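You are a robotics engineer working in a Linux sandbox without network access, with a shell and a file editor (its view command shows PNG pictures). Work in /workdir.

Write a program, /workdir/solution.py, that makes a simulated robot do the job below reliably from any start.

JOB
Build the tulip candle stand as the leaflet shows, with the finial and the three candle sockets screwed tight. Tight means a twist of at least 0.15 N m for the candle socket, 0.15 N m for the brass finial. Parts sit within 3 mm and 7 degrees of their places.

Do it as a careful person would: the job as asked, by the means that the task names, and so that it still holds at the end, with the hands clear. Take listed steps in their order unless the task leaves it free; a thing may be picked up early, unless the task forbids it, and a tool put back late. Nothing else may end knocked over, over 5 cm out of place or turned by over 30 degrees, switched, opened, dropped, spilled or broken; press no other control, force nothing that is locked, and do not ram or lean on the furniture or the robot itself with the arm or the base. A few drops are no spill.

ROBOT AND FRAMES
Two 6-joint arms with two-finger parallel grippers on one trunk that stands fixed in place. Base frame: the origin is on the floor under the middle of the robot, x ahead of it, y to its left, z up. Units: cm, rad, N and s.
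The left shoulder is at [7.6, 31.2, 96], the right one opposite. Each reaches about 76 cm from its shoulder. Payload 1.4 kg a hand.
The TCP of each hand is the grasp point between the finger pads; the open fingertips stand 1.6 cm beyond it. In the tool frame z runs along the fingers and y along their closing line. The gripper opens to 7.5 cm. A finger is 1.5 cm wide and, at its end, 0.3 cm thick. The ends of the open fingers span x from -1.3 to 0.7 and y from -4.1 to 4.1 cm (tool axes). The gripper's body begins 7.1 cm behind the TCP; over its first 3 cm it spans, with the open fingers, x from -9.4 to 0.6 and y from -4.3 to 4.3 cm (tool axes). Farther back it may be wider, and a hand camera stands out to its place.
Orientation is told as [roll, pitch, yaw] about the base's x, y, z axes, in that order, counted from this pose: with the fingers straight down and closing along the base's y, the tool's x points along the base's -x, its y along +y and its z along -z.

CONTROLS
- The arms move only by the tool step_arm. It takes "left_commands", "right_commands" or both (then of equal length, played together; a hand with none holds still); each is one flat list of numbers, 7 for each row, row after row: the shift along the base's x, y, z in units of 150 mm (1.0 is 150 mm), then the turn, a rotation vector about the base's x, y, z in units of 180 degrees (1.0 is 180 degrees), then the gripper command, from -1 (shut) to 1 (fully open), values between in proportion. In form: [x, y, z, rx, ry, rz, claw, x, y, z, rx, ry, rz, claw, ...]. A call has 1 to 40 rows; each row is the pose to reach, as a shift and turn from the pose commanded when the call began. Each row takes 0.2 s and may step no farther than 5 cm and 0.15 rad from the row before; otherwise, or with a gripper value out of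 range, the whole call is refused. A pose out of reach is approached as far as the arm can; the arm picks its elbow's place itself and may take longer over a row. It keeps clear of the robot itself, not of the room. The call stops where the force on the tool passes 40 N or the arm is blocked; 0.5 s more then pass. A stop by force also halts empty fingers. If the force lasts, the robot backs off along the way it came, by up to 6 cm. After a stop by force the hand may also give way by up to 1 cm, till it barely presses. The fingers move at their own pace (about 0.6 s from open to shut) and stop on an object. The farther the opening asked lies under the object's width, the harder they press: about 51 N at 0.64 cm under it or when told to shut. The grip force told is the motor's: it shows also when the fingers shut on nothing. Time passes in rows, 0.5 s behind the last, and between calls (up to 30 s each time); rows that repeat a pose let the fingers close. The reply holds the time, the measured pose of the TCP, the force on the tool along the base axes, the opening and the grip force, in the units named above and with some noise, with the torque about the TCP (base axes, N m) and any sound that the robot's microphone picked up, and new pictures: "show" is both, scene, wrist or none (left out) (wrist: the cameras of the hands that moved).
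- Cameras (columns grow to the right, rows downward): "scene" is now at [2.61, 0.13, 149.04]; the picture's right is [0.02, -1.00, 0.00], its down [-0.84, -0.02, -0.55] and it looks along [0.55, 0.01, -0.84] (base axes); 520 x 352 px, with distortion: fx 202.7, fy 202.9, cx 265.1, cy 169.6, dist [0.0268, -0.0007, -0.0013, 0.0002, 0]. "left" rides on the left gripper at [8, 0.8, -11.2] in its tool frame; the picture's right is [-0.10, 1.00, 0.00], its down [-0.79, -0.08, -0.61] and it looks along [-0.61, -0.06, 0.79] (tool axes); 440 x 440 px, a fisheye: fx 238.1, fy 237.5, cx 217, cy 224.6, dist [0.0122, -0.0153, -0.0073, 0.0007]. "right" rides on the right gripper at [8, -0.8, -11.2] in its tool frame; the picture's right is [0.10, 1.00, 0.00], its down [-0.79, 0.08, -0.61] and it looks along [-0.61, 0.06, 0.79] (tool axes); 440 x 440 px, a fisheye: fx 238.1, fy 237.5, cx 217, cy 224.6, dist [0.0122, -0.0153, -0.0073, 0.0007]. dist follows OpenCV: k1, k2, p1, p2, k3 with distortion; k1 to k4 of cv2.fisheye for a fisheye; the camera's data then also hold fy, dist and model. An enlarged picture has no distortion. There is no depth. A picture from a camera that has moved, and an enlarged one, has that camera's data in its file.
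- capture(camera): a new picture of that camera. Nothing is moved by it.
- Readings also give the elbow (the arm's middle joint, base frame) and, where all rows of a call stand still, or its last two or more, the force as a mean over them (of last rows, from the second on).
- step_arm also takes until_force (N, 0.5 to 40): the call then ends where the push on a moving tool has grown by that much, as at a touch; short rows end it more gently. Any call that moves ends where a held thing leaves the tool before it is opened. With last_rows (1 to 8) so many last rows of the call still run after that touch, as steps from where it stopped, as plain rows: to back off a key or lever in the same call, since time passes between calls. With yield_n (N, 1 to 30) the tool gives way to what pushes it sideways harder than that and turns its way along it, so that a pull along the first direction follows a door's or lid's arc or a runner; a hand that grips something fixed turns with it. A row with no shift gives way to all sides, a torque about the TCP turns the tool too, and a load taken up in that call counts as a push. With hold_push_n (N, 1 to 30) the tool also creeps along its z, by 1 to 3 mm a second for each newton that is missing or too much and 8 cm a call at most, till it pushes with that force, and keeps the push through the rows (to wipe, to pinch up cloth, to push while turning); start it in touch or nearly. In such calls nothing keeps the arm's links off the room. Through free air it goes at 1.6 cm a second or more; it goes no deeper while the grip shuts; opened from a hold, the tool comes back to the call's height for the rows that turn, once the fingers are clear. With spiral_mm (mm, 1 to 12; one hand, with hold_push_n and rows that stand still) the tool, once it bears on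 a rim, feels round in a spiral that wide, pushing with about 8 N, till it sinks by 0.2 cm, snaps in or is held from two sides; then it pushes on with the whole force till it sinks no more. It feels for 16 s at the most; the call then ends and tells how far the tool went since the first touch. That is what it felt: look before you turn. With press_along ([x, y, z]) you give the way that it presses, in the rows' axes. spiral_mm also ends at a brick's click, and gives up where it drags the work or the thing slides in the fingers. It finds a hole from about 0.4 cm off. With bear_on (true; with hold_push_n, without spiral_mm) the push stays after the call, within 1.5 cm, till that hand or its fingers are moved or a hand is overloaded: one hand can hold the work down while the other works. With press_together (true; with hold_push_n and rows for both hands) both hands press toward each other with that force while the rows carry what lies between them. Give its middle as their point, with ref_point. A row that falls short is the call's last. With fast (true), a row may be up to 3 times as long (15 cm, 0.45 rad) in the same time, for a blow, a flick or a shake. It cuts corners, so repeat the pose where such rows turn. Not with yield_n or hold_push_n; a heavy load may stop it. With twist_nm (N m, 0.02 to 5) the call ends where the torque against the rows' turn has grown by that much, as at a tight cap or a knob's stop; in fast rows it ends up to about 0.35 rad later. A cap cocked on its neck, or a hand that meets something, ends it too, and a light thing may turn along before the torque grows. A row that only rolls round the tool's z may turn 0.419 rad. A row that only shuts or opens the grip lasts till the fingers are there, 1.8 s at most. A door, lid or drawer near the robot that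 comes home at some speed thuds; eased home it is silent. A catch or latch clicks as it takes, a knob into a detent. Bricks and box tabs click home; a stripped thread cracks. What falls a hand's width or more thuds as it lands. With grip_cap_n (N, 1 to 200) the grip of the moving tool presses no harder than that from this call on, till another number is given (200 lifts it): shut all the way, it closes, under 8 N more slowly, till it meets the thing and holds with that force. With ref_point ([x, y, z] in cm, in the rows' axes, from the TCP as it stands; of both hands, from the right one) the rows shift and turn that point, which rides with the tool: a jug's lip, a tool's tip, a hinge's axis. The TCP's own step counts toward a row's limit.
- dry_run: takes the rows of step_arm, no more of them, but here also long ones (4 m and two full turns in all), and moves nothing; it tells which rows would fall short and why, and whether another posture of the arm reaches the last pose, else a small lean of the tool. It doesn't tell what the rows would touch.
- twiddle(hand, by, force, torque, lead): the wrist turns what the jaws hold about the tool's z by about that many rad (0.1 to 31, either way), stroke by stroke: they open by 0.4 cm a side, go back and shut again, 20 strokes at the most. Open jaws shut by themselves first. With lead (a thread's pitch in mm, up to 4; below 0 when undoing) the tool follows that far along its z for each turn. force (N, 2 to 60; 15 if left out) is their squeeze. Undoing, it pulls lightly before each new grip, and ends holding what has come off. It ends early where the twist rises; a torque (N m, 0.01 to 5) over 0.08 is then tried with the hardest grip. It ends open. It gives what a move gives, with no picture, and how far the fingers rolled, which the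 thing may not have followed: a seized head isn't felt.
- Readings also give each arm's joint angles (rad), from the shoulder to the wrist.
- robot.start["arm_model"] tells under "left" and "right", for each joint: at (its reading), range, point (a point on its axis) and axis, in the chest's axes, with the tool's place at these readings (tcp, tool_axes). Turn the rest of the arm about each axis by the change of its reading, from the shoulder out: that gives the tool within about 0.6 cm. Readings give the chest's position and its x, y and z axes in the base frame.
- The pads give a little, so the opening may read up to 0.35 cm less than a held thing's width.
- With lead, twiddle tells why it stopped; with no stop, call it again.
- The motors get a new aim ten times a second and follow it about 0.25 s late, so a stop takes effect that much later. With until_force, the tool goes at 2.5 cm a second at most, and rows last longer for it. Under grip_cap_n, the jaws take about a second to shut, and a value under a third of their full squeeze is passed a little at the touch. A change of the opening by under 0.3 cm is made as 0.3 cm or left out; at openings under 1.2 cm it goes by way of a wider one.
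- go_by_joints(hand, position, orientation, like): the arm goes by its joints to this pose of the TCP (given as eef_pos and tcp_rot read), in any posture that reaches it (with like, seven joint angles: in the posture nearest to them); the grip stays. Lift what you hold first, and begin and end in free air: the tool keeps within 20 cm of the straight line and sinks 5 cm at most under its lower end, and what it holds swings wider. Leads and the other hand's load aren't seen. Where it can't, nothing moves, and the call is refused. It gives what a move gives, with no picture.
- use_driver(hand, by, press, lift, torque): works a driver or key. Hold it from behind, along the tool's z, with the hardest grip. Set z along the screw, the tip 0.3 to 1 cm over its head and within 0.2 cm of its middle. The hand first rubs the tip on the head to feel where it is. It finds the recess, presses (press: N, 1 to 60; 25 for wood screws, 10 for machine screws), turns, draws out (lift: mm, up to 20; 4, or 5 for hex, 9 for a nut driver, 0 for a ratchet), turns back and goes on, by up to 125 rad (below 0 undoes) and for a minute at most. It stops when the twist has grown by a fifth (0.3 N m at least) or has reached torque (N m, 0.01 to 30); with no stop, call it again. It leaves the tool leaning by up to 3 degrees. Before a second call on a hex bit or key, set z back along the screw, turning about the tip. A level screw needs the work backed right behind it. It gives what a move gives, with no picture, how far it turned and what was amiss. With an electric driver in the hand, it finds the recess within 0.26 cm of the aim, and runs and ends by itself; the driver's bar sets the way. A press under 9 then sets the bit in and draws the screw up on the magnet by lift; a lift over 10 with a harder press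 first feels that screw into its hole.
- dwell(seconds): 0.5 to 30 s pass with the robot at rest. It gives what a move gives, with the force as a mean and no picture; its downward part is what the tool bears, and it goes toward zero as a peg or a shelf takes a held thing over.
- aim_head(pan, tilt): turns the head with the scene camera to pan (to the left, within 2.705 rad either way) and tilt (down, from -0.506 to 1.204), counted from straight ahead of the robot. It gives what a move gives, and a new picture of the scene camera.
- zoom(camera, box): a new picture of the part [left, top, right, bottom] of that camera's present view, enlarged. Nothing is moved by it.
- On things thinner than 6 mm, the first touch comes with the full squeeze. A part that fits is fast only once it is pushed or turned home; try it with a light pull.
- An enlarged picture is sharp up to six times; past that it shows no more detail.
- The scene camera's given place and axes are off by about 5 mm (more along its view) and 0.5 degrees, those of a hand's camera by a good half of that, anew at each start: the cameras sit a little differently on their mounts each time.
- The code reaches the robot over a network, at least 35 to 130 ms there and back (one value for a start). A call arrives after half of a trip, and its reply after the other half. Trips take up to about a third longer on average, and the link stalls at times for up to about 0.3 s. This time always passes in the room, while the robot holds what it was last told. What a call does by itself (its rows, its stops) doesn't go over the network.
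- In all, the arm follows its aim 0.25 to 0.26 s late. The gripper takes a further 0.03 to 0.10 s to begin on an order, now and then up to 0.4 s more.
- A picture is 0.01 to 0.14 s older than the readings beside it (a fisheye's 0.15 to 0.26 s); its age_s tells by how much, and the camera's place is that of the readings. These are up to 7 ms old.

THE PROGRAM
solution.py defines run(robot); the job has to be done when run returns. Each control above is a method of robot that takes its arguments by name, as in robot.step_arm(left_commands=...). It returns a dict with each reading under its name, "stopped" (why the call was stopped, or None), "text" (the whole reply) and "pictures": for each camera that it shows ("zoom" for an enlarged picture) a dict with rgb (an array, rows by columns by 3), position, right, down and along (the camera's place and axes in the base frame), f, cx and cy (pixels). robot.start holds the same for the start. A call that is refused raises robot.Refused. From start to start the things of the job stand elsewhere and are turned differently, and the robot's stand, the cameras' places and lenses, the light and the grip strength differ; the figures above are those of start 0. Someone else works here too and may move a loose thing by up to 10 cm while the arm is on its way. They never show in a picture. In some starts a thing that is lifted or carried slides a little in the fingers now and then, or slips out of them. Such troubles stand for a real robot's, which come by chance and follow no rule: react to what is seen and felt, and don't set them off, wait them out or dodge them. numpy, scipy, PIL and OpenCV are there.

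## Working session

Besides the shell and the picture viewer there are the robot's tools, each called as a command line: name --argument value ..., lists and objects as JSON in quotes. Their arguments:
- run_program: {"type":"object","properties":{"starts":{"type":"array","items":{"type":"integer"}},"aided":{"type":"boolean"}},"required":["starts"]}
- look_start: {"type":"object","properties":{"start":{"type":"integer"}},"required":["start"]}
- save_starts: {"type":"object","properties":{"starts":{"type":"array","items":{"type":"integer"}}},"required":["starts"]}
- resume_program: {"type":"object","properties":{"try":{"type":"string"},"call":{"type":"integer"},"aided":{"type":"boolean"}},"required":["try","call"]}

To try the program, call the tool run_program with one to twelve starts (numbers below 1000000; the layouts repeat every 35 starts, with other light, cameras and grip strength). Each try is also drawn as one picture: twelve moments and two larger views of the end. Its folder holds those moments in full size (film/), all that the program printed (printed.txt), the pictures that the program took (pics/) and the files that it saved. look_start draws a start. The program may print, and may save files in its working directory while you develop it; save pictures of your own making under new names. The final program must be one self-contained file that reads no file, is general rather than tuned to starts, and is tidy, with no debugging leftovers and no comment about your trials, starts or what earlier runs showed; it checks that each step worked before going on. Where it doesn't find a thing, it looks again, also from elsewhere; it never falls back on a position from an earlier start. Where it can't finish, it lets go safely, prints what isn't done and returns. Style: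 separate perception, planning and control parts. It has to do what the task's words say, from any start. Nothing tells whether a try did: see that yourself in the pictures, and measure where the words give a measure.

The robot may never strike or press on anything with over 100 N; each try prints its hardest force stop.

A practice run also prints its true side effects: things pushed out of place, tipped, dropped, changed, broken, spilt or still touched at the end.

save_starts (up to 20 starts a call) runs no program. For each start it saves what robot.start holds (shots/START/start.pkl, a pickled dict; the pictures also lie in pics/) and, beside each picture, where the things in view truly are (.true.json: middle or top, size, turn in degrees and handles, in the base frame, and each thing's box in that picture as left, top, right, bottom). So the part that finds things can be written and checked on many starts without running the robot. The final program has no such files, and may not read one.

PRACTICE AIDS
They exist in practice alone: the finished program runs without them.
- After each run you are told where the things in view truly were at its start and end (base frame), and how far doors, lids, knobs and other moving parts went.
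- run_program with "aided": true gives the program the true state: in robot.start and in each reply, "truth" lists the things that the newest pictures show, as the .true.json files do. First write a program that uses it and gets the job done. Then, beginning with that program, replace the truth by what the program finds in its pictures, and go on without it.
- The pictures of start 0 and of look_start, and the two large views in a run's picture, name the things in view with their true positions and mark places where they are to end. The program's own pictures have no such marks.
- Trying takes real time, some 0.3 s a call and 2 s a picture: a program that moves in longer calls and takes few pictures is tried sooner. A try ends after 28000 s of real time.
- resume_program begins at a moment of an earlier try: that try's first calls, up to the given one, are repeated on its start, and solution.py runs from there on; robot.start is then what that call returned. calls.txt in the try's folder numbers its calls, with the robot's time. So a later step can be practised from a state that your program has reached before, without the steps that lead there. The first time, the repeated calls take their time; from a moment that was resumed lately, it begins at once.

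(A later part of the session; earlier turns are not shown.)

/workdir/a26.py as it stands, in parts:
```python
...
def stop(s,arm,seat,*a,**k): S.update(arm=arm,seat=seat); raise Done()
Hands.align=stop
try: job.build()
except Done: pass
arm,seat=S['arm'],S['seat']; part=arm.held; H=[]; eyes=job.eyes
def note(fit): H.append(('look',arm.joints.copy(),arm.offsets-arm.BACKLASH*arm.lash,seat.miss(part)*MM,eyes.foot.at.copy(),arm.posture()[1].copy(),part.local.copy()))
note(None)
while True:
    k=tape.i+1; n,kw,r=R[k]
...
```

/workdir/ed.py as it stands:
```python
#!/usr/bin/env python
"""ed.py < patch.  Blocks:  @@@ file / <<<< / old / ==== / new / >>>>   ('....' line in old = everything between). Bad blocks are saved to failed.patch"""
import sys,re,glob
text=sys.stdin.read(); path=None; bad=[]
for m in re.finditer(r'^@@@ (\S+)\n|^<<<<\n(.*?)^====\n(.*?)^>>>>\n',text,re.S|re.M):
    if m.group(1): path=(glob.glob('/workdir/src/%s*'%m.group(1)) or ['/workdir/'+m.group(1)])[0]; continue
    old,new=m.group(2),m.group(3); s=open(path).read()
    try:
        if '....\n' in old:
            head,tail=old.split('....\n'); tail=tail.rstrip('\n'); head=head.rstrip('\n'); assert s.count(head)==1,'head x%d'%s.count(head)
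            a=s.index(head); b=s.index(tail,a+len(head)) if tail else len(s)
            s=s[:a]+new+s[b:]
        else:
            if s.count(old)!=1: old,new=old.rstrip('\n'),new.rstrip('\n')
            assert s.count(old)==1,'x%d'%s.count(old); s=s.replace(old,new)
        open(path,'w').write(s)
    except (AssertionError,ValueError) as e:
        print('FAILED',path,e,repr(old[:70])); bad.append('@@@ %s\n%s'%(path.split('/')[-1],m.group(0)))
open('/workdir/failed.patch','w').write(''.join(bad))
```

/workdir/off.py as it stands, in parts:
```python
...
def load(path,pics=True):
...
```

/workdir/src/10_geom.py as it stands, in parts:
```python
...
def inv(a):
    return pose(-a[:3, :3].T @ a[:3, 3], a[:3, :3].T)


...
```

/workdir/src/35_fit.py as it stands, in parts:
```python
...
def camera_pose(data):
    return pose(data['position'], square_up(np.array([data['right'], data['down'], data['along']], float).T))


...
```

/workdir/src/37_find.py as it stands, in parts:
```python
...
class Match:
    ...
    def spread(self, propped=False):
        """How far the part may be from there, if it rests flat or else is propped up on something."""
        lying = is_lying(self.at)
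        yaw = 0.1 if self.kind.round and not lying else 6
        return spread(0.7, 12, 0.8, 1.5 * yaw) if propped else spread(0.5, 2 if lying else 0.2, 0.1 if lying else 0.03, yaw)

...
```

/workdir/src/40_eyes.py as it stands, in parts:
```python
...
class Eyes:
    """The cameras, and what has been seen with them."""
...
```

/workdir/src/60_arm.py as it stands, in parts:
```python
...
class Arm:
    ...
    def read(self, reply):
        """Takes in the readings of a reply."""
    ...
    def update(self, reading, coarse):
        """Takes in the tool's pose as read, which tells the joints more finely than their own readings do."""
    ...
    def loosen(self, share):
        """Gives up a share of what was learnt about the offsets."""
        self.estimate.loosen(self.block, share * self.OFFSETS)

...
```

```bash
cd /workdir; ./ed.py <<'E'
@@@ 40
<<<<
        if arm:
            arm.update(camera_pose(data) @ inv(arm.camera.nominal), arm.joints)
        else:
            self.camera.parent.at = camera_pose(data)
====
        if not arm:
            self.camera.parent.at = camera_pose(data)
>>>>
E
(python a26.py 023_start87 branch3 >/dev/null & python a26.py 023_start86 branch3 > /dev/null; wait; python a26.py 023_start72 branch3 >/dev/null & python a26.py 023_start88 branch3 > /dev/null; wait)
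cat > a27.py <<'E'
import pickle,sys,numpy as np
np.set_printoptions(precision=1,suppress=True,linewidth=200)
H=pickle.load(open(sys.argv[1],'rb')); j0=H[0][1]; o0=H[0][2]; f0=H[0][4]; print('joints',np.round(j0,2)); moves=[]; last=j0
for a,h in zip(H,H[1:int(sys.argv[2])]):
    if h[0]=='look': print('j1 moves',np.array(moves[-5:]),'lash %.1f'%a[2][0],'off',1e3*(h[2]-o0),'pred',a[4][:3],'miss',h[3]); moves=[]
    else: moves.append(1e3*(h[1]-last)[0]); last=h[1]
E
for s in 87 86; do python a27.py v/hist_023_start${s}_branch3.pkl 130; done
```

```text
joints [ 0.7  0.2  1.8  0.8  1.1 -1. ]
j1 moves [ 2.4 -2.3 -1.  -0.5 -0.9] lash -0.9 off [ 0.1 -0.8  0.  -0.  -0.6 -1.2] pred [ 0.2 -0.2 17.8] miss [-1.2 -1.1 18.8 -0.2  0.6  0.1]
j1 moves [-1.7  7. ] lash 1.0 off [-5.4 -0.5  0.4 -0.4 -0.9 -2. ] pred [ 0.6 -1.3 24.8] miss [-0.  -2.5 25.6 -0.2  0.1  0.3]
j1 moves [ 2.7  0.7 -0.5  3.5] lash 1.0 off [-5.6 -0.8  0.6 -0.1 -1.4 -2.2] pred [-1.8 -2.9 17.7] miss [-5.1 -1.3 20.1  0.2  2.5 -0.6]
j1 moves [ 2.1 15.8] lash 1.0 off [-5.3 -0.7  0.7 -0.6 -1.7 -2.6] pred [-1.7 -0.9 26.3] miss [-4.3  0.4 26.9 -0.1  0.7 -0.6]
j1 moves [ 0.3 -0.3  0.8 -0.7 -9.3] lash -1.0 off [-0.2 -0.7  0.6 -0.2 -1.3 -2.6] pred [-1.6 -0.3 16.1] miss [-5.1  0.9 20.2  0.8  3.6 -0.3]
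j1 moves [-3.8 30.1] lash 1.0 off [-5.2 -0.7  1.3 -1.1 -1.3 -2.4] pred [-1.5 -0.6 25.3] miss [-2.7 -1.2 25.6 -0.6  0.5 -0.2]
j1 moves [ 1.5 -0.4  1.1 -0.2 -7.6] lash -1.0 off [-0.8 -2.   2.1 -1.1 -1.  -1.5] pred [-1.1 -2.1 15.7] miss [-5.  -1.2 20.   0.6  3.4  0.4]
j1 moves [-2.  30.8] lash 1.0 off [-5.2 -1.9  2.9 -2.6 -1.1 -1.4] pred [-2.  -0.2 24.6] miss [-2.9 -1.8 24.7 -0.2 -0.1  0.4]
j1 moves [ 0.  -0.8 -4.1 -0.2 -2.2] lash -1.0 off [-0.6 -2.2  2.6 -2.7 -1.1 -1.7] pred [-0.7 -1.  18.2] miss [-3.7 -0.2 19.8 -0.1  1.2  0. ]
j1 moves [-2.3  7. ] lash 1.0 off [-5.5 -2.1  2.4 -2.2 -1.6 -1.6] pred [-2.  -0.6 26. ] miss [-3.2 -1.7 26.4  0.1  0.6  0.1]
j1 moves [ 2.9 -0.1  2.   0.4] lash 0.7 off [-5.1 -0.7  2.8 -2.4 -1.4 -2.2] pred [ 1.7 -1.3 17.9] miss [-0.9 -0.5 18.5 -0.   0.4  0.3]
j1 moves [0.6 9.1] lash 1.0 off [-5.6 -1.3  2.2 -2.4 -1.8 -2.2] pred [-1.1  0.  24.8] miss [-3.4  0.5 25.6 -0.1  0.  -0.2]
j1 moves [-3.3  0.1 -2.1 -4.3 -1. ] lash -1.0 off [-1.3 -1.9  1.7 -2.  -1.1 -3.1] pred [ 0.3 -0.5 18.2] miss [-2.8  0.1 19.7 -0.1  1.3 -0.2]
j1 moves [0.2 6.5] lash 1.0 off [-5.3 -1.   2.4 -2.7 -1.6 -2.8] pred [ 1.2 -0.7 22.4] miss [ 0.2 -1.5 22.6  0.  -0.   0.2]
j1 moves [-0.2  2.4  2.5 -5.8  0.5] lash -1.0 off [-0.9 -1.4  1.  -2.5 -2.5 -2.8] pred [ 0.3 -0.3 17. ] miss [-3.1  0.6 19.7  0.1  1.7 -0.1]
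j1 moves [-1.  11.1] lash 1.0 off [-5.6 -0.9  1.6 -2.6 -2.1 -3.4] pred [ 0.1 -0.3 23.7] miss [-1.  -1.3 23.6  0.1  0.   0.3]
j1 moves [ 1.5 -0.8  1.7 -8.9 -0.9] lash -1.0 off [-1.1 -1.6  0.4 -1.8 -2.7 -3.1] pred [ 1.9 -0.3 17.6] miss [-1.1  1.1 19.8  0.3  1.2 -0.3]
j1 moves [ 1. 10.] lash 1.0 off [-5.8 -0.7  0.8 -2.3 -2.  -3.3] pred [ 0.8  1.2 24. ] miss [-0.3  0.1 23.6  0.4 -0.1  0.3]
j1 moves [3.6] lash 0.7 off [-6.3 -0.2  1.  -1.9 -1.6 -2.9] pred [ 2.2 -1.3 15.8] miss [-0.4 -0.9 17.9  0.3  1.3  0. ]
j1 moves [-0.2 20.5] lash 1.0 off [-4.9 -0.6  0.9 -2.4 -2.1 -2.7] pred [-0.7 -0.3 23.7] miss [-3.1  0.7 24.  -0.3 -0.   0.1]
j1 moves [ 1.4  0.9 -1.   0.5 -4.5] lash -1.0 off [-1.1 -0.7  0.1 -2.  -1.2 -2.5] pred [-1.1 -0.8 17.6] miss [-4.1  0.2 19.7  0.2  1.5 -0.4]
j1 moves [-2.5 12.1] lash 1.0 off [-5.5 -0.6  0.9 -2.2 -2.3 -2.8] pred [-0.6 -1.8 25.5] miss [-2.  -2.4 25.6 -0.4  0.1 -0. ]
j1 moves [ 0.8  3.1 -4.5 -2.  -1.2] lash -1.0 off [-1.7 -1.5  1.6 -1.9 -2.3 -3.6] pred [ 2.  -1.1 17. ] miss [-1.1 -0.4 18.6 -0.   1.5  0.1]
j1 moves [ 0.1 15.5] lash 1.0 off [-6.1 -0.6  1.8 -3.8 -2.6 -3. ] pred [ 0.2 -0.2 23.7] miss [-1.5 -1.  24.  -0.2 -0.   0.6]
j1 moves [ 0.2  0.2  0.4 -3.6] lash -1.0 off [-2.5 -1.5  1.5 -2.9 -2.1 -2.7] pred [-1.1 -1.2 17.6] miss [-3.6 -0.5 19.7  0.1  1.3 -0.1]
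joints [ 0.6  0.4  1.6  0.9  1.1 -1.2]
j1 moves [-4.7  0.  -3.6] lash -1.0 off [ 1.1 -2.1 -0.3 -0.5 -0.   0.1] pred [ 0.3 -0.6 17.9] miss [-1.2 -1.4 19.1  0.1  0.1  0.2]
j1 moves [-2.4  8.4] lash 1.0 off [-6.  -0.9  1.2 -1.  -0.9 -1.8] pred [ 0.8 -0.5 24.7] miss [ 0.4 -1.9 23.9 -0.2 -0.3  0.2]
j1 moves [ 1.3 -0.4 -5.6] lash -1.0 off [-1.7 -3.1  0.9 -0.4 -0.6 -1.6] pred [ 1.4 -0.3 15.9] miss [-0.9 -0.2 18.6  0.3  1.3  0.1]
j1 moves [-2. 16.] lash 1.0 off [-5.8 -2.3  1.2 -2.3 -1.4 -1.5] pred [-0.2 -0.3 23.2] miss [-1.6 -1.2 23.   0.4 -0.1 -0. ]
j1 moves [ 1.   1.1 -4.7 -1.7 -0.9] lash -1.0 off [-1.  -3.1  1.1 -1.5 -1.3 -2. ] pred [ 2.1  0.4 16.5] miss [-0.4  0.5 18.2  0.2  0.8 -0. ]
j1 moves [-0.3  8.4] lash 1.0 off [-5.4 -2.6  1.3 -2.2 -0.9 -1.6] pred [-1.2 -1.3 29.2] miss [-2.3 -2.1 29.2 -0.1  0.6 -0.3]
j1 moves [ 1.5 -0.2  0.9 -0.9  0.7] lash 1.0 off [-6.2 -3.   0.9 -1.4 -1.3 -1.8] pred [ 1.6 -0.7 16.8] miss [-0.9 -0.7 18.7  0.4  1.   0.5]
j1 moves [ 0.  10.8] lash 1.0 off [-5.7 -1.8  1.3 -2.6 -0.9 -0.2] pred [ 1.   0.3 22.7] miss [-1.   0.2 22.6  0.4 -0.1  0. ]
j1 moves [-0.6 -0.  -1.7  2.  -6.3] lash -1.0 off [-0.2 -2.4  0.6 -2.3 -1.2  0.3] pred [-0.6 -1.1 17.8] miss [-3.7 -0.5 20.1  0.3  1.2 -0.3]
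j1 moves [-1.4 11.1] lash 1.0 off [-5.7 -2.3  1.  -2.4 -1.2 -0.8] pred [ 1.   1.1 23.3] miss [-0.1 -0.3 23.3  0.5 -0.4 -0.1]
j1 moves [ 0.6 -4.4 -1.9] lash -1.0 off [-0.  -2.2 -0.1 -1.7  0.1 -0.3] pred [-1.  -3.9 18.4] miss [-3.9 -3.5 20.3  0.2  2.   0. ]
j1 moves [-0.6 19.9] lash 1.0 off [-5.  -0.8  0.3 -2.4 -0.3 -0.7] pred [-3.4 -2.3 25.2] miss [-4.3 -3.7 24.6 -0.3  0.3 -0.2]
j1 moves [ 2.3  0.3 -0.   0.3 -5.9] lash -1.0 off [-2.  -1.5 -0.2 -1.8 -0.4  0.3] pred [ 1.   0.4 16.1] miss [-0.9 -0.6 18.6  0.9  1.3  0.8]
j1 moves [-2.  23.7] lash 1.0 off [-5.7 -0.4 -0.2 -3.2 -0.8  0. ] pred [ 0.   1.5 23.3] miss [-2.2  1.6 23.8 -0.  -0.1 -0.5]
j1 moves [  0.2   0.4   0.3   0.4 -11.8] lash -1.0 off [-1.6 -1.1 -0.6 -1.3 -0.4  0.2] pred [ 2.  -0.8 14.9] miss [-0.9 -0.7 18.6  1.3  2.4  0.7]
j1 moves [-0.3 28.8] lash 1.0 off [-5.4 -0.4 -0.2 -3.2 -1.3 -0.5] pred [-0.5  0.1 23.8] miss [-1.9 -1.  23.9  0.   0.1 -0.1]
j1 moves [-0.9  0.8 -4.3 -1.5 -5.1] lash -1.0 off [-1.3 -0.7 -0.2 -2.4 -0.1 -0.3] pred [ 1.2 -1.  17.4] miss [-0.8 -0.9 18.6  0.4  1.   0. ]
j1 moves [2.3 7.6] lash 1.0 off [-5.8  0.1  0.1 -4.1 -0.9 -1.1] pred [ 0.9 -0.3 24.5] miss [-0.5 -1.6 24.5  0.5  0.1  0.3]
j1 moves [-0.   1.9  0.2 -0.8 -5.9] lash -1.0 off [-1.1 -0.5 -0.1 -2.5 -0.2 -1.7] pred [-0.4 -0.9 16. ] miss [-3.7 -0.8 20.1  1.   2.6 -0.1]
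j1 moves [-2.6 28.7] lash 1.0 off [-7.1 -1.9 -0.1 -3.2 -2.3 -1.1] pred [-1.1 -1.  25.6] miss [-2.7 -2.  25.9 -0.3  0.2  0.1]
j1 moves [-0.6  1.3 -0.2  0.2 -6.2] lash -1.0 off [-2.1 -1.9 -0.1 -2.7  0.3 -0.1] pred [ 1.   0.4 17.6] miss [-0.9 -1.3 18.5  0.7  0.6  1.7]
j1 moves [-1.9 11.3] lash 1.0 off [-6.6 -0.9  0.6 -4.1 -0.7  0.5] pred [ 0.7 -0.1 24.4] miss [-0.5 -2.6 23.6  0.4 -0.6  1.6]
j1 moves [ 0.4 -0.4 -5.8 -0.4 -0.1] lash -1.0 off [-1.5 -1.9  1.1 -3.9 -0.   0. ] pred [ 0.6 -0.5 17.3] miss [-1.8 -0.7 19.2  0.5  0.9  0.4]
j1 moves [-0.5 10.8] lash 1.0 off [-7.3 -1.8  1.6 -5.1 -1.6  0.2] pred [ 0.4 -0.3 24.1] miss [-0.5 -1.5 24.   0.3 -0.1  0.2]
j1 moves [-1.5  0.3 -0.6  0.5  4.3] lash 1.0 off [-7.  -1.7  1.2 -4.5 -1.2 -0.7] pred [ 4.1 -4.2  9.9] miss [ 0.6 -3.9 13.7  1.5  1.5  4. ]Traceback (most recent call last):
  File "/workdir/a26.py", line 27, in <module>
    try: job.build()
         ~~~~~~~~~^^
  File "src", line 2635, in build
  File "src", line 2629, in assemble
  File "src", line 2799, in insist
  File "src", line 2486, in insist
  File "src", line 2603, in mount
  File "src", line 2590, in fetch
  File "src", line 2206, in pick
  File "src", line 2173, in approach
  File "src", line 1345, in check_round
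  File "src", line 1176, in whole
  File "src", line 1802, in call
  File "src", line 2687, in call
  File "/workdir/a26.py", line 16, in call
    while R[k][0]!=name or R[k][1].get('camera')!=kw.get('camera'):
          ~^^^
IndexError: list index out of range
Traceback (most recent call last):
  File "/workdir/a26.py", line 27, in <module>
    try: job.build()
         ~~~~~~~~~^^
  File "src", line 2635, in build
  File "src", line 2629, in assemble
  File "src", line 2799, in insist
  File "src", line 2485, in insist
  File "src", line 2525, in recover
  File "src", line 2530, in examine
  File "src", line 2162, in examine
  File "src", line 1176, in whole
  File "src", line 1802, in call
  File "src", line 2687, in call
  File "/workdir/a26.py", line 16, in call
    while R[k][0]!=name or R[k][1].get('camera')!=kw.get('camera'):
          ~^^^
IndexError: list index out of range
Traceback (most recent call last):
  File "/workdir/a26.py", line 27, in <module>
    try: job.build()
         ~~~~~~~~~^^
  File "src", line 2635, in build
  File "src", line 2629, in assemble
  File "src", line 2799, in insist
  File "src", line 2486, in insist
  File "src", line 2603, in mount
  File "src", line 2580, in fetch
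  File "src", line 2540, in need
  File "src", line 1301, in search_with
  File "src", line 1176, in whole
  File "src", line 1802, in call
  File "src", line 2687, in call
  File "/workdir/a26.py", line 16, in call
    while R[k][0]!=name or R[k][1].get('camera')!=kw.get('camera'):
          ~^^^
IndexError: list index out of range
```

```bash
cd /workdir; python - <<'E'
s=open('a26.py').read()
s=s.replace("Hands.align=stop\n","""Hands.align=stop
_new=Eyes.picture
def old(s,arm,data):
    if arm: arm.update(camera_pose(data)@inv(arm.camera.nominal),arm.joints)
    return _new(s,arm,data)
Eyes.picture=old
""")
s=s.replace("note(None)\n","""Eyes.picture=_new
for a in job.arms: a.loosen(0.4); a.camera.loosen(spread(0.1,0.05))
note(None)
""")
open('a26.py','w').write(s)
E
rm -f v/hist_*; (python a26.py 023_start87 branch3 >/dev/null & python a26.py 023_start86 branch3 > /dev/null; wait)
for s in 87 86; do python a27.py v/hist_023_start${s}_branch3.pkl 110; done
```

```text
joints [ 0.7  0.2  1.8  0.8  1.1 -1. ]
j1 moves [ 2.4 -2.3 -1.  -0.5 -0.9] lash -0.9 off [ 4.9  1.3 -4.6 -0.4  0.4  4.7] pred [ 0.2 -0.2 17.8] miss [-1.2 -1.1 18.8 -0.2  0.6  0.1]
j1 moves [-1.7  7. ] lash 1.0 off [-0.9  1.5 -4.1 -0.5 -0.4  3.8] pred [-0.5 -2.1 25.3] miss [-0.  -2.5 25.5 -0.2  0.1  0.3]
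j1 moves [ 2.7  0.7 -0.5  3.5] lash 1.0 off [-1.2  3.5 -5.8  0.5 -1.   3.3] pred [-4.  -2.2 18.5] miss [-5.1 -1.3 20.1  0.1  2.6 -0.5]
j1 moves [ 2.1 15.8] lash 1.0 off [-1.6  2.8 -6.   1.  -2.4  2.6] pred [-4.2 -0.  26.5] miss [-4.3  0.4 26.9 -0.1  0.7 -0.5]
j1 moves [ 0.3 -0.3  0.8 -0.7 -9.3] lash -1.0 off [ 2.7  3.2 -6.4  1.5 -0.9  2.7] pred [-3.9  0.4 16.7] miss [-5.1  0.9 20.1  0.7  3.5 -0.3]
j1 moves [-3.8 30.1] lash 1.0 off [-2.2  3.9 -7.   1.8 -1.7  1.4] pred [-2.7 -1.3 25.5] miss [-2.7 -1.3 25.6 -0.7  0.6 -0.1]
j1 moves [ 1.5 -0.4  1.1 -0.2 -7.6] lash -1.0 off [ 3.   3.  -6.7  2.  -1.   3.7] pred [-3.5 -1.8 16.3] miss [-5.1 -0.9 20.1  0.5  3.5  0.1]
j1 moves [-2.  30.8] lash 1.0 off [-2.2  3.2 -5.7  0.5 -2.   2.3] pred [-3.3 -0.7 25.1] miss [-2.9 -1.5 24.7 -0.4 -0.   0.1]
j1 moves [ 0.  -0.8 -4.1 -0.2 -2.2] lash -1.0 off [ 3.   3.7 -7.5  1.7 -0.9  2.8] pred [-3.1 -0.  18.7] miss [-3.7 -0.2 19.8 -0.2  1.3  0. ]
j1 moves [-2.3  7. ] lash 1.0 off [-2.   3.4 -6.3  0.6 -1.8  2.9] pred [-3.3 -1.6 26.7] miss [-3.2 -1.7 26.4 -0.   0.6  0.1]
j1 moves [ 2.9 -0.1  2.   0.4] lash 1.0 off [-1.8  6.1 -7.1  1.3 -2.2  1.4] pred [-0.7 -0.8 18.1] miss [-0.9 -0.5 18.5 -0.1  0.4  0.3]
j1 moves [0.6 9.1] lash 1.0 off [-3.1  4.6 -7.   0.8 -2.4  1. ] pred [-3.6  0.7 25.4] miss [-3.4  0.4 25.6 -0.2  0.  -0.2]
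j1 moves [-3.3  0.1 -2.1 -4.3 -1. ] lash -1.0 off [ 2.1  4.6 -8.   0.5 -1.   2. ] pred [-2.  -0.1 18.5] miss [-2.8  0.2 19.7 -0.2  1.2 -0.3]
j1 moves [0.2 6.5] lash 1.0 off [-2.6  4.9 -6.9  0.1 -1.9  1.1] pred [-0.2 -1.7 22.8] miss [ 0.2 -1.5 22.6 -0.  -0.   0.2]
j1 moves [-0.2  2.4  2.5 -5.8  0.5] lash -1.0 off [ 2.2  4.7 -8.6  1.3 -2.9  1.4] pred [-2.2  0.1 17.4] miss [-3.1  0.6 19.7  0.   1.7 -0.1]
j1 moves [-1.  11.1] lash 1.0 off [-3.3  5.  -7.5 -0.  -2.4  0.7] pred [-1.2 -0.9 24.4] miss [-1.  -1.3 23.6 -0.   0.1  0.3]
j1 moves [ 1.5 -0.8  1.7 -8.9 -0.9] lash -1.0 off [ 2.9  4.1 -8.2  1.3 -2.   1.8] pred [-0.5 -0.  17.9] miss [-1.1  1.1 19.8  0.3  1.1 -0.4]
j1 moves [ 1. 10.] lash 1.0 off [-2.9  5.1 -7.6  0.1 -1.7  0.3] pred [-0.3  0.7 24.4] miss [-0.3  0.1 23.6  0.4 -0.   0.3]
j1 moves [3.6] lash 1.0 off [-3.8  5.5 -8.2  0.7 -1.5  0.9] pred [-0.1 -1.  16. ] miss [-0.4 -0.9 17.9  0.3  1.3  0. ]
j1 moves [-0.2 20.5] lash 1.0 off [-2.3  5.3 -7.2  0.3 -1.6  0.9] pred [-3.   0.1 24. ] miss [-3.1  0.6 24.  -0.3 -0.1  0.2]
joints [ 0.6  0.4  1.6  0.9  1.1 -1.2]
j1 moves [-4.7  0.  -3.6] lash -1.0 off [ 4.5  1.1 -5.8  1.   0.7  4.6] pred [ 0.3 -0.6 17.9] miss [-1.2 -1.3 19.1 -0.1  0.2  0.2]
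j1 moves [-2.4  8.4] lash 1.0 off [-2.5  3.1 -4.5 -0.3 -0.4  4.7] pred [-0.2 -1.1 24.6] miss [ 0.3 -1.9 23.8 -0.3 -0.3  0.2]
j1 moves [ 1.3 -0.4 -5.6] lash -1.0 off [ 2.8 -0.1 -4.9  1.5 -0.1  4.9] pred [-0.5 -0.6 16.2] miss [-1.  -0.2 18.6  0.2  1.4  0.1]
j1 moves [-2. 16.] lash 1.0 off [-2.1  1.2 -4.6 -0.6 -1.8  4.1] pred [-1.4 -1.1 23.4] miss [-1.6 -1.1 23.   0.2 -0.1  0. ]
j1 moves [ 1.   1.1 -4.7 -1.7 -0.9] lash -1.0 off [ 2.9  1.6 -6.3 -0.1 -1.4  5.3] pred [ 0.4  0.7 16.6] miss [-0.4  0.5 18.2  0.1  0.9 -0.1]
j1 moves [-0.3  8.4] lash 1.0 off [-1.5  1.8 -5.5 -0.2 -0.7  4.9] pred [-2.6 -2.2 29.6] miss [-2.3 -2.1 29.2 -0.3  0.7 -0.2]
j1 moves [ 1.5 -0.2  0.9 -0.9  0.7] lash 1.0 off [-1.8  2.  -6.7  1.5 -0.6  5.3] pred [-0.3 -0.7 16.7] miss [-0.9 -0.7 18.7  0.3  1.1  0.5]
j1 moves [ 0.  10.8] lash 1.0 off [-1.6  2.6 -6.2  0.1 -1.1  6. ] pred [-0.9  0.3 22.8] miss [-1.   0.3 22.6  0.3 -0.1  0.1]
j1 moves [-0.6 -0.  -1.7  2.  -6.3] lash -1.0 off [ 3.6  2.2 -7.6  1.6 -1.3  6.3] pred [-2.7 -1.1 18.6] miss [-3.7 -0.5 20.1  0.3  1.2 -0.3]
j1 moves [-1.4 11.1] lash 1.0 off [-1.6  2.4 -6.5 -0.7 -0.6  6.8] pred [-0.3  0.5 23.3] miss [-0.1 -0.3 23.2  0.4 -0.3 -0.1]
j1 moves [ 0.6 -4.4 -1.9] lash -1.0 off [ 4.2  3.5 -8.2  1.2  1.1  5.8] pred [-3.1 -4.3 18.4] miss [-3.9 -3.5 20.3  0.1  2.   0. ]
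j1 moves [-0.6 19.9] lash 1.0 off [-1.3  4.  -7.4  0.1  0.8  5.8] pred [-4.7 -3.4 25.2] miss [-4.3 -3.7 24.6 -0.4  0.4 -0.2]
j1 moves [ 2.3  0.3 -0.   0.3 -5.9] lash -1.0 off [ 0.6  3.  -7.5  2.3 -0.4  5.4] pred [-1.   0.  16.4] miss [-0.9 -0.3 18.6  0.8  1.3  0.5]
j1 moves [-2.  23.7] lash 1.0 off [-3.4  3.9 -7.9  1.7 -1.3  5.6] pred [-1.3  1.3 23.8] miss [-2.2  1.6 23.7 -0.1 -0.1 -0.5]
j1 moves [  0.2   0.4   0.3   0.4 -11.8] lash -1.0 off [ 0.9  4.8 -8.9  3.   0.6  5.1] pred [ 0.2 -0.9 15.1] miss [-0.9 -0.7 18.5  1.3  2.4  0.7]
j1 moves [-0.3 28.8] lash 1.0 off [-4.1  4.  -8.2  2.3 -2.1  3.7] pred [-1.8 -1.  23.8] miss [-1.9 -0.9 23.9 -0.   0.1 -0.1]
j1 moves [-0.9  0.8 -4.3 -1.5 -5.1] lash -1.0 off [ 1.1  4.7 -9.2  3.6 -0.3  3.3] pred [-0.4 -1.3 17.6] miss [-0.8 -0.9 18.6  0.4  1.   0. ]
j1 moves [2.3 7.6] lash 1.0 off [-4.   4.9 -8.4  1.2 -0.8  3.5] pred [-0.4 -1.  24.6] miss [-0.5 -1.6 24.5  0.5  0.2  0.3]
j1 moves [-0.   1.9  0.2 -0.8 -5.9] lash -1.0 off [ 0.5  5.  -9.8  3.5 -0.2  3.1] pred [-2.4 -1.3 16.8] miss [-3.7 -0.8 20.1  0.9  2.7 -0. ]
j1 moves [-2.6 28.7] lash 1.0 off [-4.9  4.6 -9.2  2.5 -1.9  2.9] pred [-2.6 -1.9 25.7] miss [-2.7 -2.  25.9 -0.4  0.2  0.1]
j1 moves [-0.6  1.3 -0.2  0.2 -6.2] lash -1.0 off [-0.1  4.  -9.3  3.2  1.2  3.2] pred [-1.   0.4 17.1] miss [-1.  -0.9 18.6  0.6  0.6  1.3]
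```

```bash
cd /workdir; ls; wc -l src/*
```

```text
__pycache__
a1.py
a10.py
a11.py
a12.py
a13.py
a14.py
a15.py
a16.py
a17.py
a18.py
a19.py
a2.py
a20.py
a21.py
a22.py
a23.py
a24.py
a25.py
a26.py
a27.py
a28.py
a3.py
a4.py
a5.py
a6.py
a7.py
a8.py
a9.py
base0.py
c1.py
c2.py
calib.pkl
cams.pkl
cams2.pkl
cams3.pkl
dev.py
dry.py
e1.py
e2.py
e3.py
e4.py
e5.py
ed.py
failed.patch
fr.py
kin.py
lg.sh
lib.py
lint.py
m1.py
m2.py
m3.py
mk.sh
models.py
mont.py
off.py
old
par.json
pics
refit.py
replay.py
runs
shapefit.py
shots
solution.py
src
start0
t1.py
t2.py
t3.py
t4.py
t5.py
t6.py
t7.py
t8.py
t9.py
v
view.py
x1.py
x10.py
x11.py
x2.py
x3.py
x4.py
x5.py
x6.py
x7.py
x8.py
x9.py
xjob.py
   161 src/10_geom.py
   149 src/20_shape.py
   153 src/25_parts.py
   108 src/30_estimate.py
   366 src/35_fit.py
   117 src/37_find.py
   306 src/40_eyes.py
   428 src/50_plan.py
   314 src/60_arm.py
   358 src/70_skills.py
   206 src/80_job.py
  2666 total
Pick: correct laterally at hover first, then go straight down, check force; fit neighbours too (013_start2 hit the cup by a diagonal move). off.py = offline harness (boot(), load()).
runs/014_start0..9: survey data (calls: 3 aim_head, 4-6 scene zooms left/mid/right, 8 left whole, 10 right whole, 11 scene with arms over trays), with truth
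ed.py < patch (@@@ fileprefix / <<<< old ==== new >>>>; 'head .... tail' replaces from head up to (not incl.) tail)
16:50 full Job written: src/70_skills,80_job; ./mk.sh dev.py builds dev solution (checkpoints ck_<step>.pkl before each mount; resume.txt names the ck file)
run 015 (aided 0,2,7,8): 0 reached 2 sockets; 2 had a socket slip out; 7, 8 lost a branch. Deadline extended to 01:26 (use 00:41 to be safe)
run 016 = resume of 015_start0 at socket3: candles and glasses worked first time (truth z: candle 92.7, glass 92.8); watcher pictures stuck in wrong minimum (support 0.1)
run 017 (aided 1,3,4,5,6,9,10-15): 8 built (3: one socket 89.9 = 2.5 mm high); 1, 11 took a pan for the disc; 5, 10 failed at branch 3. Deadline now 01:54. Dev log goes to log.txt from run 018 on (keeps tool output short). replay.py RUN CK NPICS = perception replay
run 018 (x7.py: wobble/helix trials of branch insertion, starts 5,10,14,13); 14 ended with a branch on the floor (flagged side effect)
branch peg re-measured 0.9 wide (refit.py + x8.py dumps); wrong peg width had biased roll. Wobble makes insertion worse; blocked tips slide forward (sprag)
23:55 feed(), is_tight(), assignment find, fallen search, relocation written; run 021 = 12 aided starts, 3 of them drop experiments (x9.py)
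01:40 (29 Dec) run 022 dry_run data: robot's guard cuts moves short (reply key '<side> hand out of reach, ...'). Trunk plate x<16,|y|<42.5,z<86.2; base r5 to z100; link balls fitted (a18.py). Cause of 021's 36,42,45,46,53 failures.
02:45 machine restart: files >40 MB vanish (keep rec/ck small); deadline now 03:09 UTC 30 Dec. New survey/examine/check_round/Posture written
```

```bash
cd /workdir; cat src/60_arm*
```

```text
# =====================================================================================
# Control: the arms
# =====================================================================================

class Link:
    """Passes calls on to the robot, and the readings in each reply on to both arms."""

    def __init__(self, robot):
        self.robot, self.arms = robot, []

    def call(self, name, **arguments):
        try:
            reply = getattr(self.robot, name)(**arguments)
        except self.robot.Refused as refusal:
            raise Trouble('the robot refused %s: %s' % (name, refusal)) from None
        for arm in self.arms:
            arm.read(reply)
        return reply


class Chain:
    """The six joints of an arm."""

    USED = [0, 1, 3, 4, 5, 6]
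    STRAIGHTEST_ELBOW = 0.45

    def __init__(self, model, chest):
        self.rest = np.array(model['at'], float)[self.USED]
        self.limits = np.array(model['range'], float)[self.USED]
        self.limits[2, 0] = self.STRAIGHTEST_ELBOW
        self.points = apply(chest, np.array(model['point'])[self.USED])
        self.axes = unit(np.array(model['axis'])[self.USED] @ chest[:3, :3].T)
        self.tool = chest @ pose(model['tcp'], square_up(np.array(model['tool_axes'], float).T))
        self.base = self.points[0]

    def forward(self, joints):
        """The tool's pose, its slope by the joints, and a point on each joint's axis."""
        turn, shift = np.eye(3), np.zeros(3)
        axes, points = np.zeros((2, 6, 3))
        for i, angle in enumerate(joints - self.rest):
            axes[i], points[i] = turn @ self.axes[i], turn @ self.points[i] + shift
            turn = turn @ rot(self.axes[i] * angle)
            shift = points[i] - turn @ self.points[i]
        tool = pose(shift, turn) @ self.tool
        return tool, np.vstack([np.cross(axes, tool[:3, 3] - points).T, axes.T]), points

    def inverse(self, goal, joints=None):
        """Joint angles that put the tool at the goal, or None."""
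        if joints is None:
            bearing = azimuth_of(goal[:3, 3] - self.base)
            turn = wrap(azimuth_of(goal[:3, 1]) - math.pi / 2 - bearing)
            mirror = -np.sign(self.axes[0, 2])
            joints = np.array([-mirror * bearing, 0.4, 1.6, 0.6, math.pi / 2, 0.8 * mirror * turn])
        for _ in range(25):
            tool, slope, _ = self.forward(joints)
            error = difference(goal, tool)
            if np.abs(error[:3]).max() < 2e-3 and np.abs(error[3:]).max() < 1e-4:
                return wrap(joints)
            step = np.linalg.lstsq(slope, error, rcond=1e-6)[0]
            joints = joints + step * min(1.0, 0.5 / np.abs(step).max())
            joints[2] = max(joints[2], 0.33)
        return None

    def room(self, joints):
        """How far the joint nearest to a limit is from it."""
        if joints is None:
            return -1.0
        return float(min(np.min(joints - self.limits[:, 0]), np.min(self.limits[:, 1] - joints)))


class Play:
    """Learns by how much each joint stays behind its aim: a bias, and friction against the way it goes."""

    GROWTH_WITH_REACH = np.array([0, 0.00026, 0, 0, 0, 0])

    def __init__(self, chain):
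        self.chain = chain
        self.value = np.c_[[0, -0.002, -0.001, 0, 0, 0], [0.0045, 0.004, 0.0085, 0.008, 0.0075, 0.007]]
        self.cov = np.tile(np.diag([0.004, 0.0025]) ** 2, (6, 1, 1))

    def lag(self, way, joints):
        reach = np.linalg.norm((self.chain.forward(joints)[0][:3, 3] - self.chain.base)[:2])
        return self.value[:, 0] + way * (self.value[:, 1] + self.GROWTH_WITH_REACH * reach)

    def drift(self, amount):
        self.cov[:, 0, 0] += amount ** 2
        self.cov[:, 1, 1] += (0.3 * amount) ** 2

    def learn(self, way, surprise, moved):
        for i in np.flatnonzero(moved):
            row = np.array([1, way[i]])
            gain = self.cov[i] @ row / (row @ self.cov[i] @ row + 0.002 ** 2)
            self.value[i] += gain * np.clip(surprise[i], -0.02, 0.02)
            self.cov[i] -= np.outer(gain, row @ self.cov[i])


class Arm:
    """One arm. As a frame it is the tool where it truly is: the joints' readings plus estimated offsets."""

    OFFSETS = np.array([0.016, 0.016, 0.016, 0.032, 0.032, 0.032])
    BACKLASH = np.array([0.0022, 0.0008, 0.0003, 0.0003, 0.0006, 0.0008])
    STIFFNESS = np.array([80.0, 80.0, 80.0, 10.0, 10.0, 10.0])

    def __init__(self, link, side, estimate):
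        self.link, self.side, self.estimate = link, side, estimate
        link.arms.append(self)
        self.sign = 1 if side == 'left' else -1
        start = link.robot.start
        self.chain = Chain(start['arm_model'][side], pose(start['chest position'], square_up(np.array(start['chest axes']).T)))
        self.block = estimate.add(self.OFFSETS)
        self.play = Play(self.chain)
        self.way, self.lash = np.zeros(6), np.zeros(6)
        self.joints, self.cached, self.shapes = None, (None, None), {}
        self.read(start)
        self.aim = self.joints
        self.opening, self.squeeze = FULL_OPENING, None
        self.held, self.lead = None, np.zeros(6)
        self.lens = start['pictures'][side]
        self.camera = Frame(self, inv(self.reading) @ camera_pose(self.lens), spread(0.28, 0.35))

    def read(self, reply):
        """Takes in the readings of a reply."""
        side = self.side
        if side + '_eef_pos' in reply:
            axes = Rotation.from_euler('xyz', reply[side + '_tcp_rot']).as_matrix() @ FINGERS_DOWN
            self.update(pose(reply[side + '_eef_pos'], axes), np.array(reply[side + '_joint angles'], float)[Chain.USED])
            self.force = np.array(reply.get(side + '_mean force', reply[side + '_force']), float)
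            self.torque = np.array(reply[side + '_wrist_torque'], float)
            self.width = reply[side + '_grip_width']

    def update(self, reading, coarse):
        """Takes in the tool's pose as read, which tells the joints more finely than their own readings do."""
        joints = self.chain.inverse(reading, coarse)
        joints = coarse if joints is None else joints
        if self.joints is not None:
            travel = np.maximum(np.abs(joints - self.joints) - 0.001, 0)
            self.lash = np.clip(self.lash + np.sign(joints - self.joints) * travel / 0.002, -1, 1)
            backlash = 0.0004 * np.minimum(travel / 0.01, 1) + 0.00015
            wander = (0.0015 * np.sqrt(travel) + 0.004 * min(np.linalg.norm(travel), 2.0)) * (1, 1, 1, 1.5, 1.5, 1.5)
            self.estimate.loosen(self.block, np.hypot(backlash, wander))
        self.reading, self.joints, self.cached = reading, joints, (None, None)

    def loosen(self, share):
        """Gives up a share of what was learnt about the offsets."""
        self.estimate.loosen(self.block, share * self.OFFSETS)

    @property
    def offsets(self):
        return self.estimate.mean[self.block]

    def posture(self):
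        if self.cached[0] is not self.estimate.mean:
            self.cached = self.estimate.mean, self.chain.forward(self.joints + self.offsets - self.BACKLASH * self.lash)
        return self.cached[1]

    @property
    def at(self):
        return self.posture()[0]

    def slope(self):
        rows = np.zeros((6, len(self.estimate.mean)))
        rows[:, self.block] = self.posture()[1]
        return rows

    @property
    def shape(self):
        width = round(self.width, 2)
        if width not in self.shapes:
            self.shapes = {width: gripper_shape(width)}
        return self.shapes[width]

    def solve(self, goal, near=None):
        """The joint readings at which the tool truly is at the goal, or None."""
        joints = self.chain.inverse(goal, None if near is None else near + self.offsets)
        return None if joints is None else joints - self.offsets

    def tool_at(self, joints):
        return self.chain.forward(joints + self.offsets)[0]

    def give(self, joints, force, torque=(0, 0, 0)):
        """By how much the aims must lead the joints for the tool to exert a force and a torque."""
        return self.chain.forward(joints)[1].T @ np.r_[np.asarray(force) / 100, torque] / self.STIFFNESS

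    def track(self, path):
        """The joint readings along a path of tool poses."""
        joints, track, least = self.joints, [], min(0.025, self.chain.room(self.joints) - 0.01)
        for goal in path:
            joints = self.solve(goal, joints)
            if self.chain.room(joints) < least:
                raise NoWay('the %s arm does not reach' % self.side)
            track.append(joints)
        return track

    def aims_for(self, track, push):
        """Aims that make the joints follow a track in spite of friction and backlash while the tool exerts a push."""
        reached, way, aims = self.joints - self.BACKLASH * self.lash, self.way.copy(), []
        aim = self.aim - self.lead
        for count, joints in enumerate(track, 1):
            moves = np.abs(joints - reached) > np.where(np.sign(joints - reached) == way, 0.0003, 0.0008)
            way = np.where(moves, np.sign(joints - reached), way)
            reached = np.where(moves, joints, reached)
            aim = np.where(moves, joints + self.BACKLASH * way + self.play.lag(way, joints), aim)
            lead = self.lead + (self.give(joints, push) - self.lead) * min(1.0, count / min(len(track), 4))
            aims.append(aim + lead)
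        return aims, way, lead

    def send(self, aims, openings=None, **options):
        """Plays joint aims as rows of step_arm; tells why it was stopped, if it was."""
        openings = [self.opening] * len(aims) if openings is None else openings
        rows, last = [], self.aim
        for aim, opening in zip(aims, openings):
            step = difference(self.chain.forward(aim)[0], self.chain.forward(last)[0])
            parts = math.ceil(max(np.linalg.norm(step[:3]) / 4.6, np.linalg.norm(step[3:]) / 0.14, 0.5))
            rows += [(last + (aim - last) * (k + 1) / parts, opening) for k in range(parts)]
            last = aim
        for first in range(0, len(rows), 40):
            origin, commands = self.chain.forward(self.aim)[0], []
            for aim, opening in rows[first:first + 40]:
                step = difference(self.chain.forward(aim)[0], origin)
                commands += [*(step[:3] / 15), *(step[3:] / math.pi), 2 * opening / FULL_OPENING - 1]
            reply = self.link.call('step_arm', **{self.side + '_commands': [float(c) for c in commands]}, **options)
            self.aim, self.opening = aim, opening
            if reply['stopped']:
                self.aim, self.lead = self.joints, np.zeros(6)
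                return reply['stopped']
            if any('out of reach' in key for key in reply):
                self.aim = self.joints + self.lead + self.play.lag(self.way, self.joints)
                if np.abs(aim - self.aim).max() > 0.04:
                    return 'the %s arm fell short' % self.side
        return None

    def play_aims(self, aims, openings=None, **options):
        stopped = self.send(aims + aims[-1:], openings and openings + openings[-1:], **options)
        if stopped:
            raise Stop(stopped)

    def follow(self, track, push=None, openings=None, **options):
        """Moves along a track of joint readings: in touch, with a push in newtons, or else in free air."""
        before = self.joints
        aims, self.way, self.lead = self.aims_for(track, self.bearing_force if push is None else push)
        self.play_aims(aims, openings, **options)
        self.play.drift(0.0005 + 0.004 * min(1.0, np.abs(self.joints - before).max()))
        if push is None:
            surprise = self.aim - self.joints - self.lead - self.play.lag(self.way, self.joints)
            if np.abs(surprise).max() > 0.05:
                self.aim = self.aim - surprise
            else:
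                self.play.learn(self.way, surprise, (self.joints - before) * self.way > 0.004)

    @property
    def bearing_force(self):
        return Z * (self.held.kind.weight if self.held else 0.0)

    def move(self, goal, stride=1.5, push=None, **options):
        self.follow(self.track(line(self.at, goal, stride)), push, **options)

    def settle(self, goal, point, weights, tolerance, tries=6):
        """Creeps to a nearby goal with the joints that promise the least weighted error at a point of the tool.

        If the tool comes to bear on something, it gives up and eases off.
        """
        first, borne = self.aim, self.force[2]
        for _ in range(tries):
            carry = weights[:, None] * lever(self.at[:3, :3] @ point)
            error, slope = carry @ difference(goal, self.at), carry @ self.posture()[1]
            if np.linalg.norm(error) < tolerance:
                return
            lag, bias = self.aim - self.joints - self.lead, self.play.lag(0, self.joints)
            friction, options = self.play.lag(1, self.joints) - bias, []
            for count in (1, 2, 3, 4):
                for used in map(list, combinations(range(6), count)):
                    step = np.zeros(6)
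                    step[used] = np.linalg.solve(slope[:, used].T @ slope[:, used] + 4 * np.eye(count), slope[:, used].T @ error)
                    slack = np.maximum(0.75 * friction - np.sign(step) * (lag - bias), 0)
                    scatter = np.abs(np.sign(step)) * (0.001 + 0.08 * slack)
                    cost = np.sum((slope @ step - error) ** 2) + np.sum((slope * scatter) ** 2)
                    options.append((cost, step, slack))
            _, step, slack = min(options, key=lambda option: option[0])
            if self.chain.room(self.joints + step) < 0.02:
                return
            self.way = np.where(step != 0, np.sign(step), self.way)
            self.play_aims([self.aim + step + np.sign(step) * slack])
            if self.force[2] > max(borne, 0) + 5.5:
                return self.play_aims([first])

    def bear(self, push):
        """Exerts a push where the hand is."""
        self.follow([self.joints] * 3, push)

    def slacken(self, goal):
        """Eases off all pushes, toward a pose in which the tool is borne by what it holds."""
        joints = self.track([goal])[0]
        end, self.way, self.lead = joints + self.play.lag(0, joints), np.zeros(6), np.zeros(6)
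        self.play_aims([self.aim + (end - self.aim) * share for share in eased(6)])

    def grip(self, opening, squeeze=None):
        """Opens or shuts the fingers where the hand is."""
        options = {} if squeeze in (None, self.squeeze) else {'grip_cap_n': squeeze}
        self.squeeze = squeeze or self.squeeze
        opening = min(opening, FULL_OPENING)
        self.play_aims([self.aim], [opening], **options)

    def grips(self, kind):
        """Whether the fingers are shut on something as wide as a kind of part."""
        return self.opening == 0 and abs(self.width + 0.08 - 2 * kind.grip_radius) < 0.28

    def park_at(self, goal):
        """Goes to a pose in free air by the robot's own joint motion, which also tells the aim exactly."""
        joints = self.chain.inverse(goal)
        angles = Rotation.from_matrix(goal[:3, :3] @ FINGERS_DOWN).as_euler('xyz')
        self.link.call('go_by_joints', hand=self.side, position=[float(v) for v in goal[:3, 3]],
                       orientation=[float(v) for v in angles], like=[float(v) for v in np.insert(joints, 2, 0)])
        self.aim, self.way, self.lead = joints, np.sign(joints - self.joints), np.zeros(6)
```

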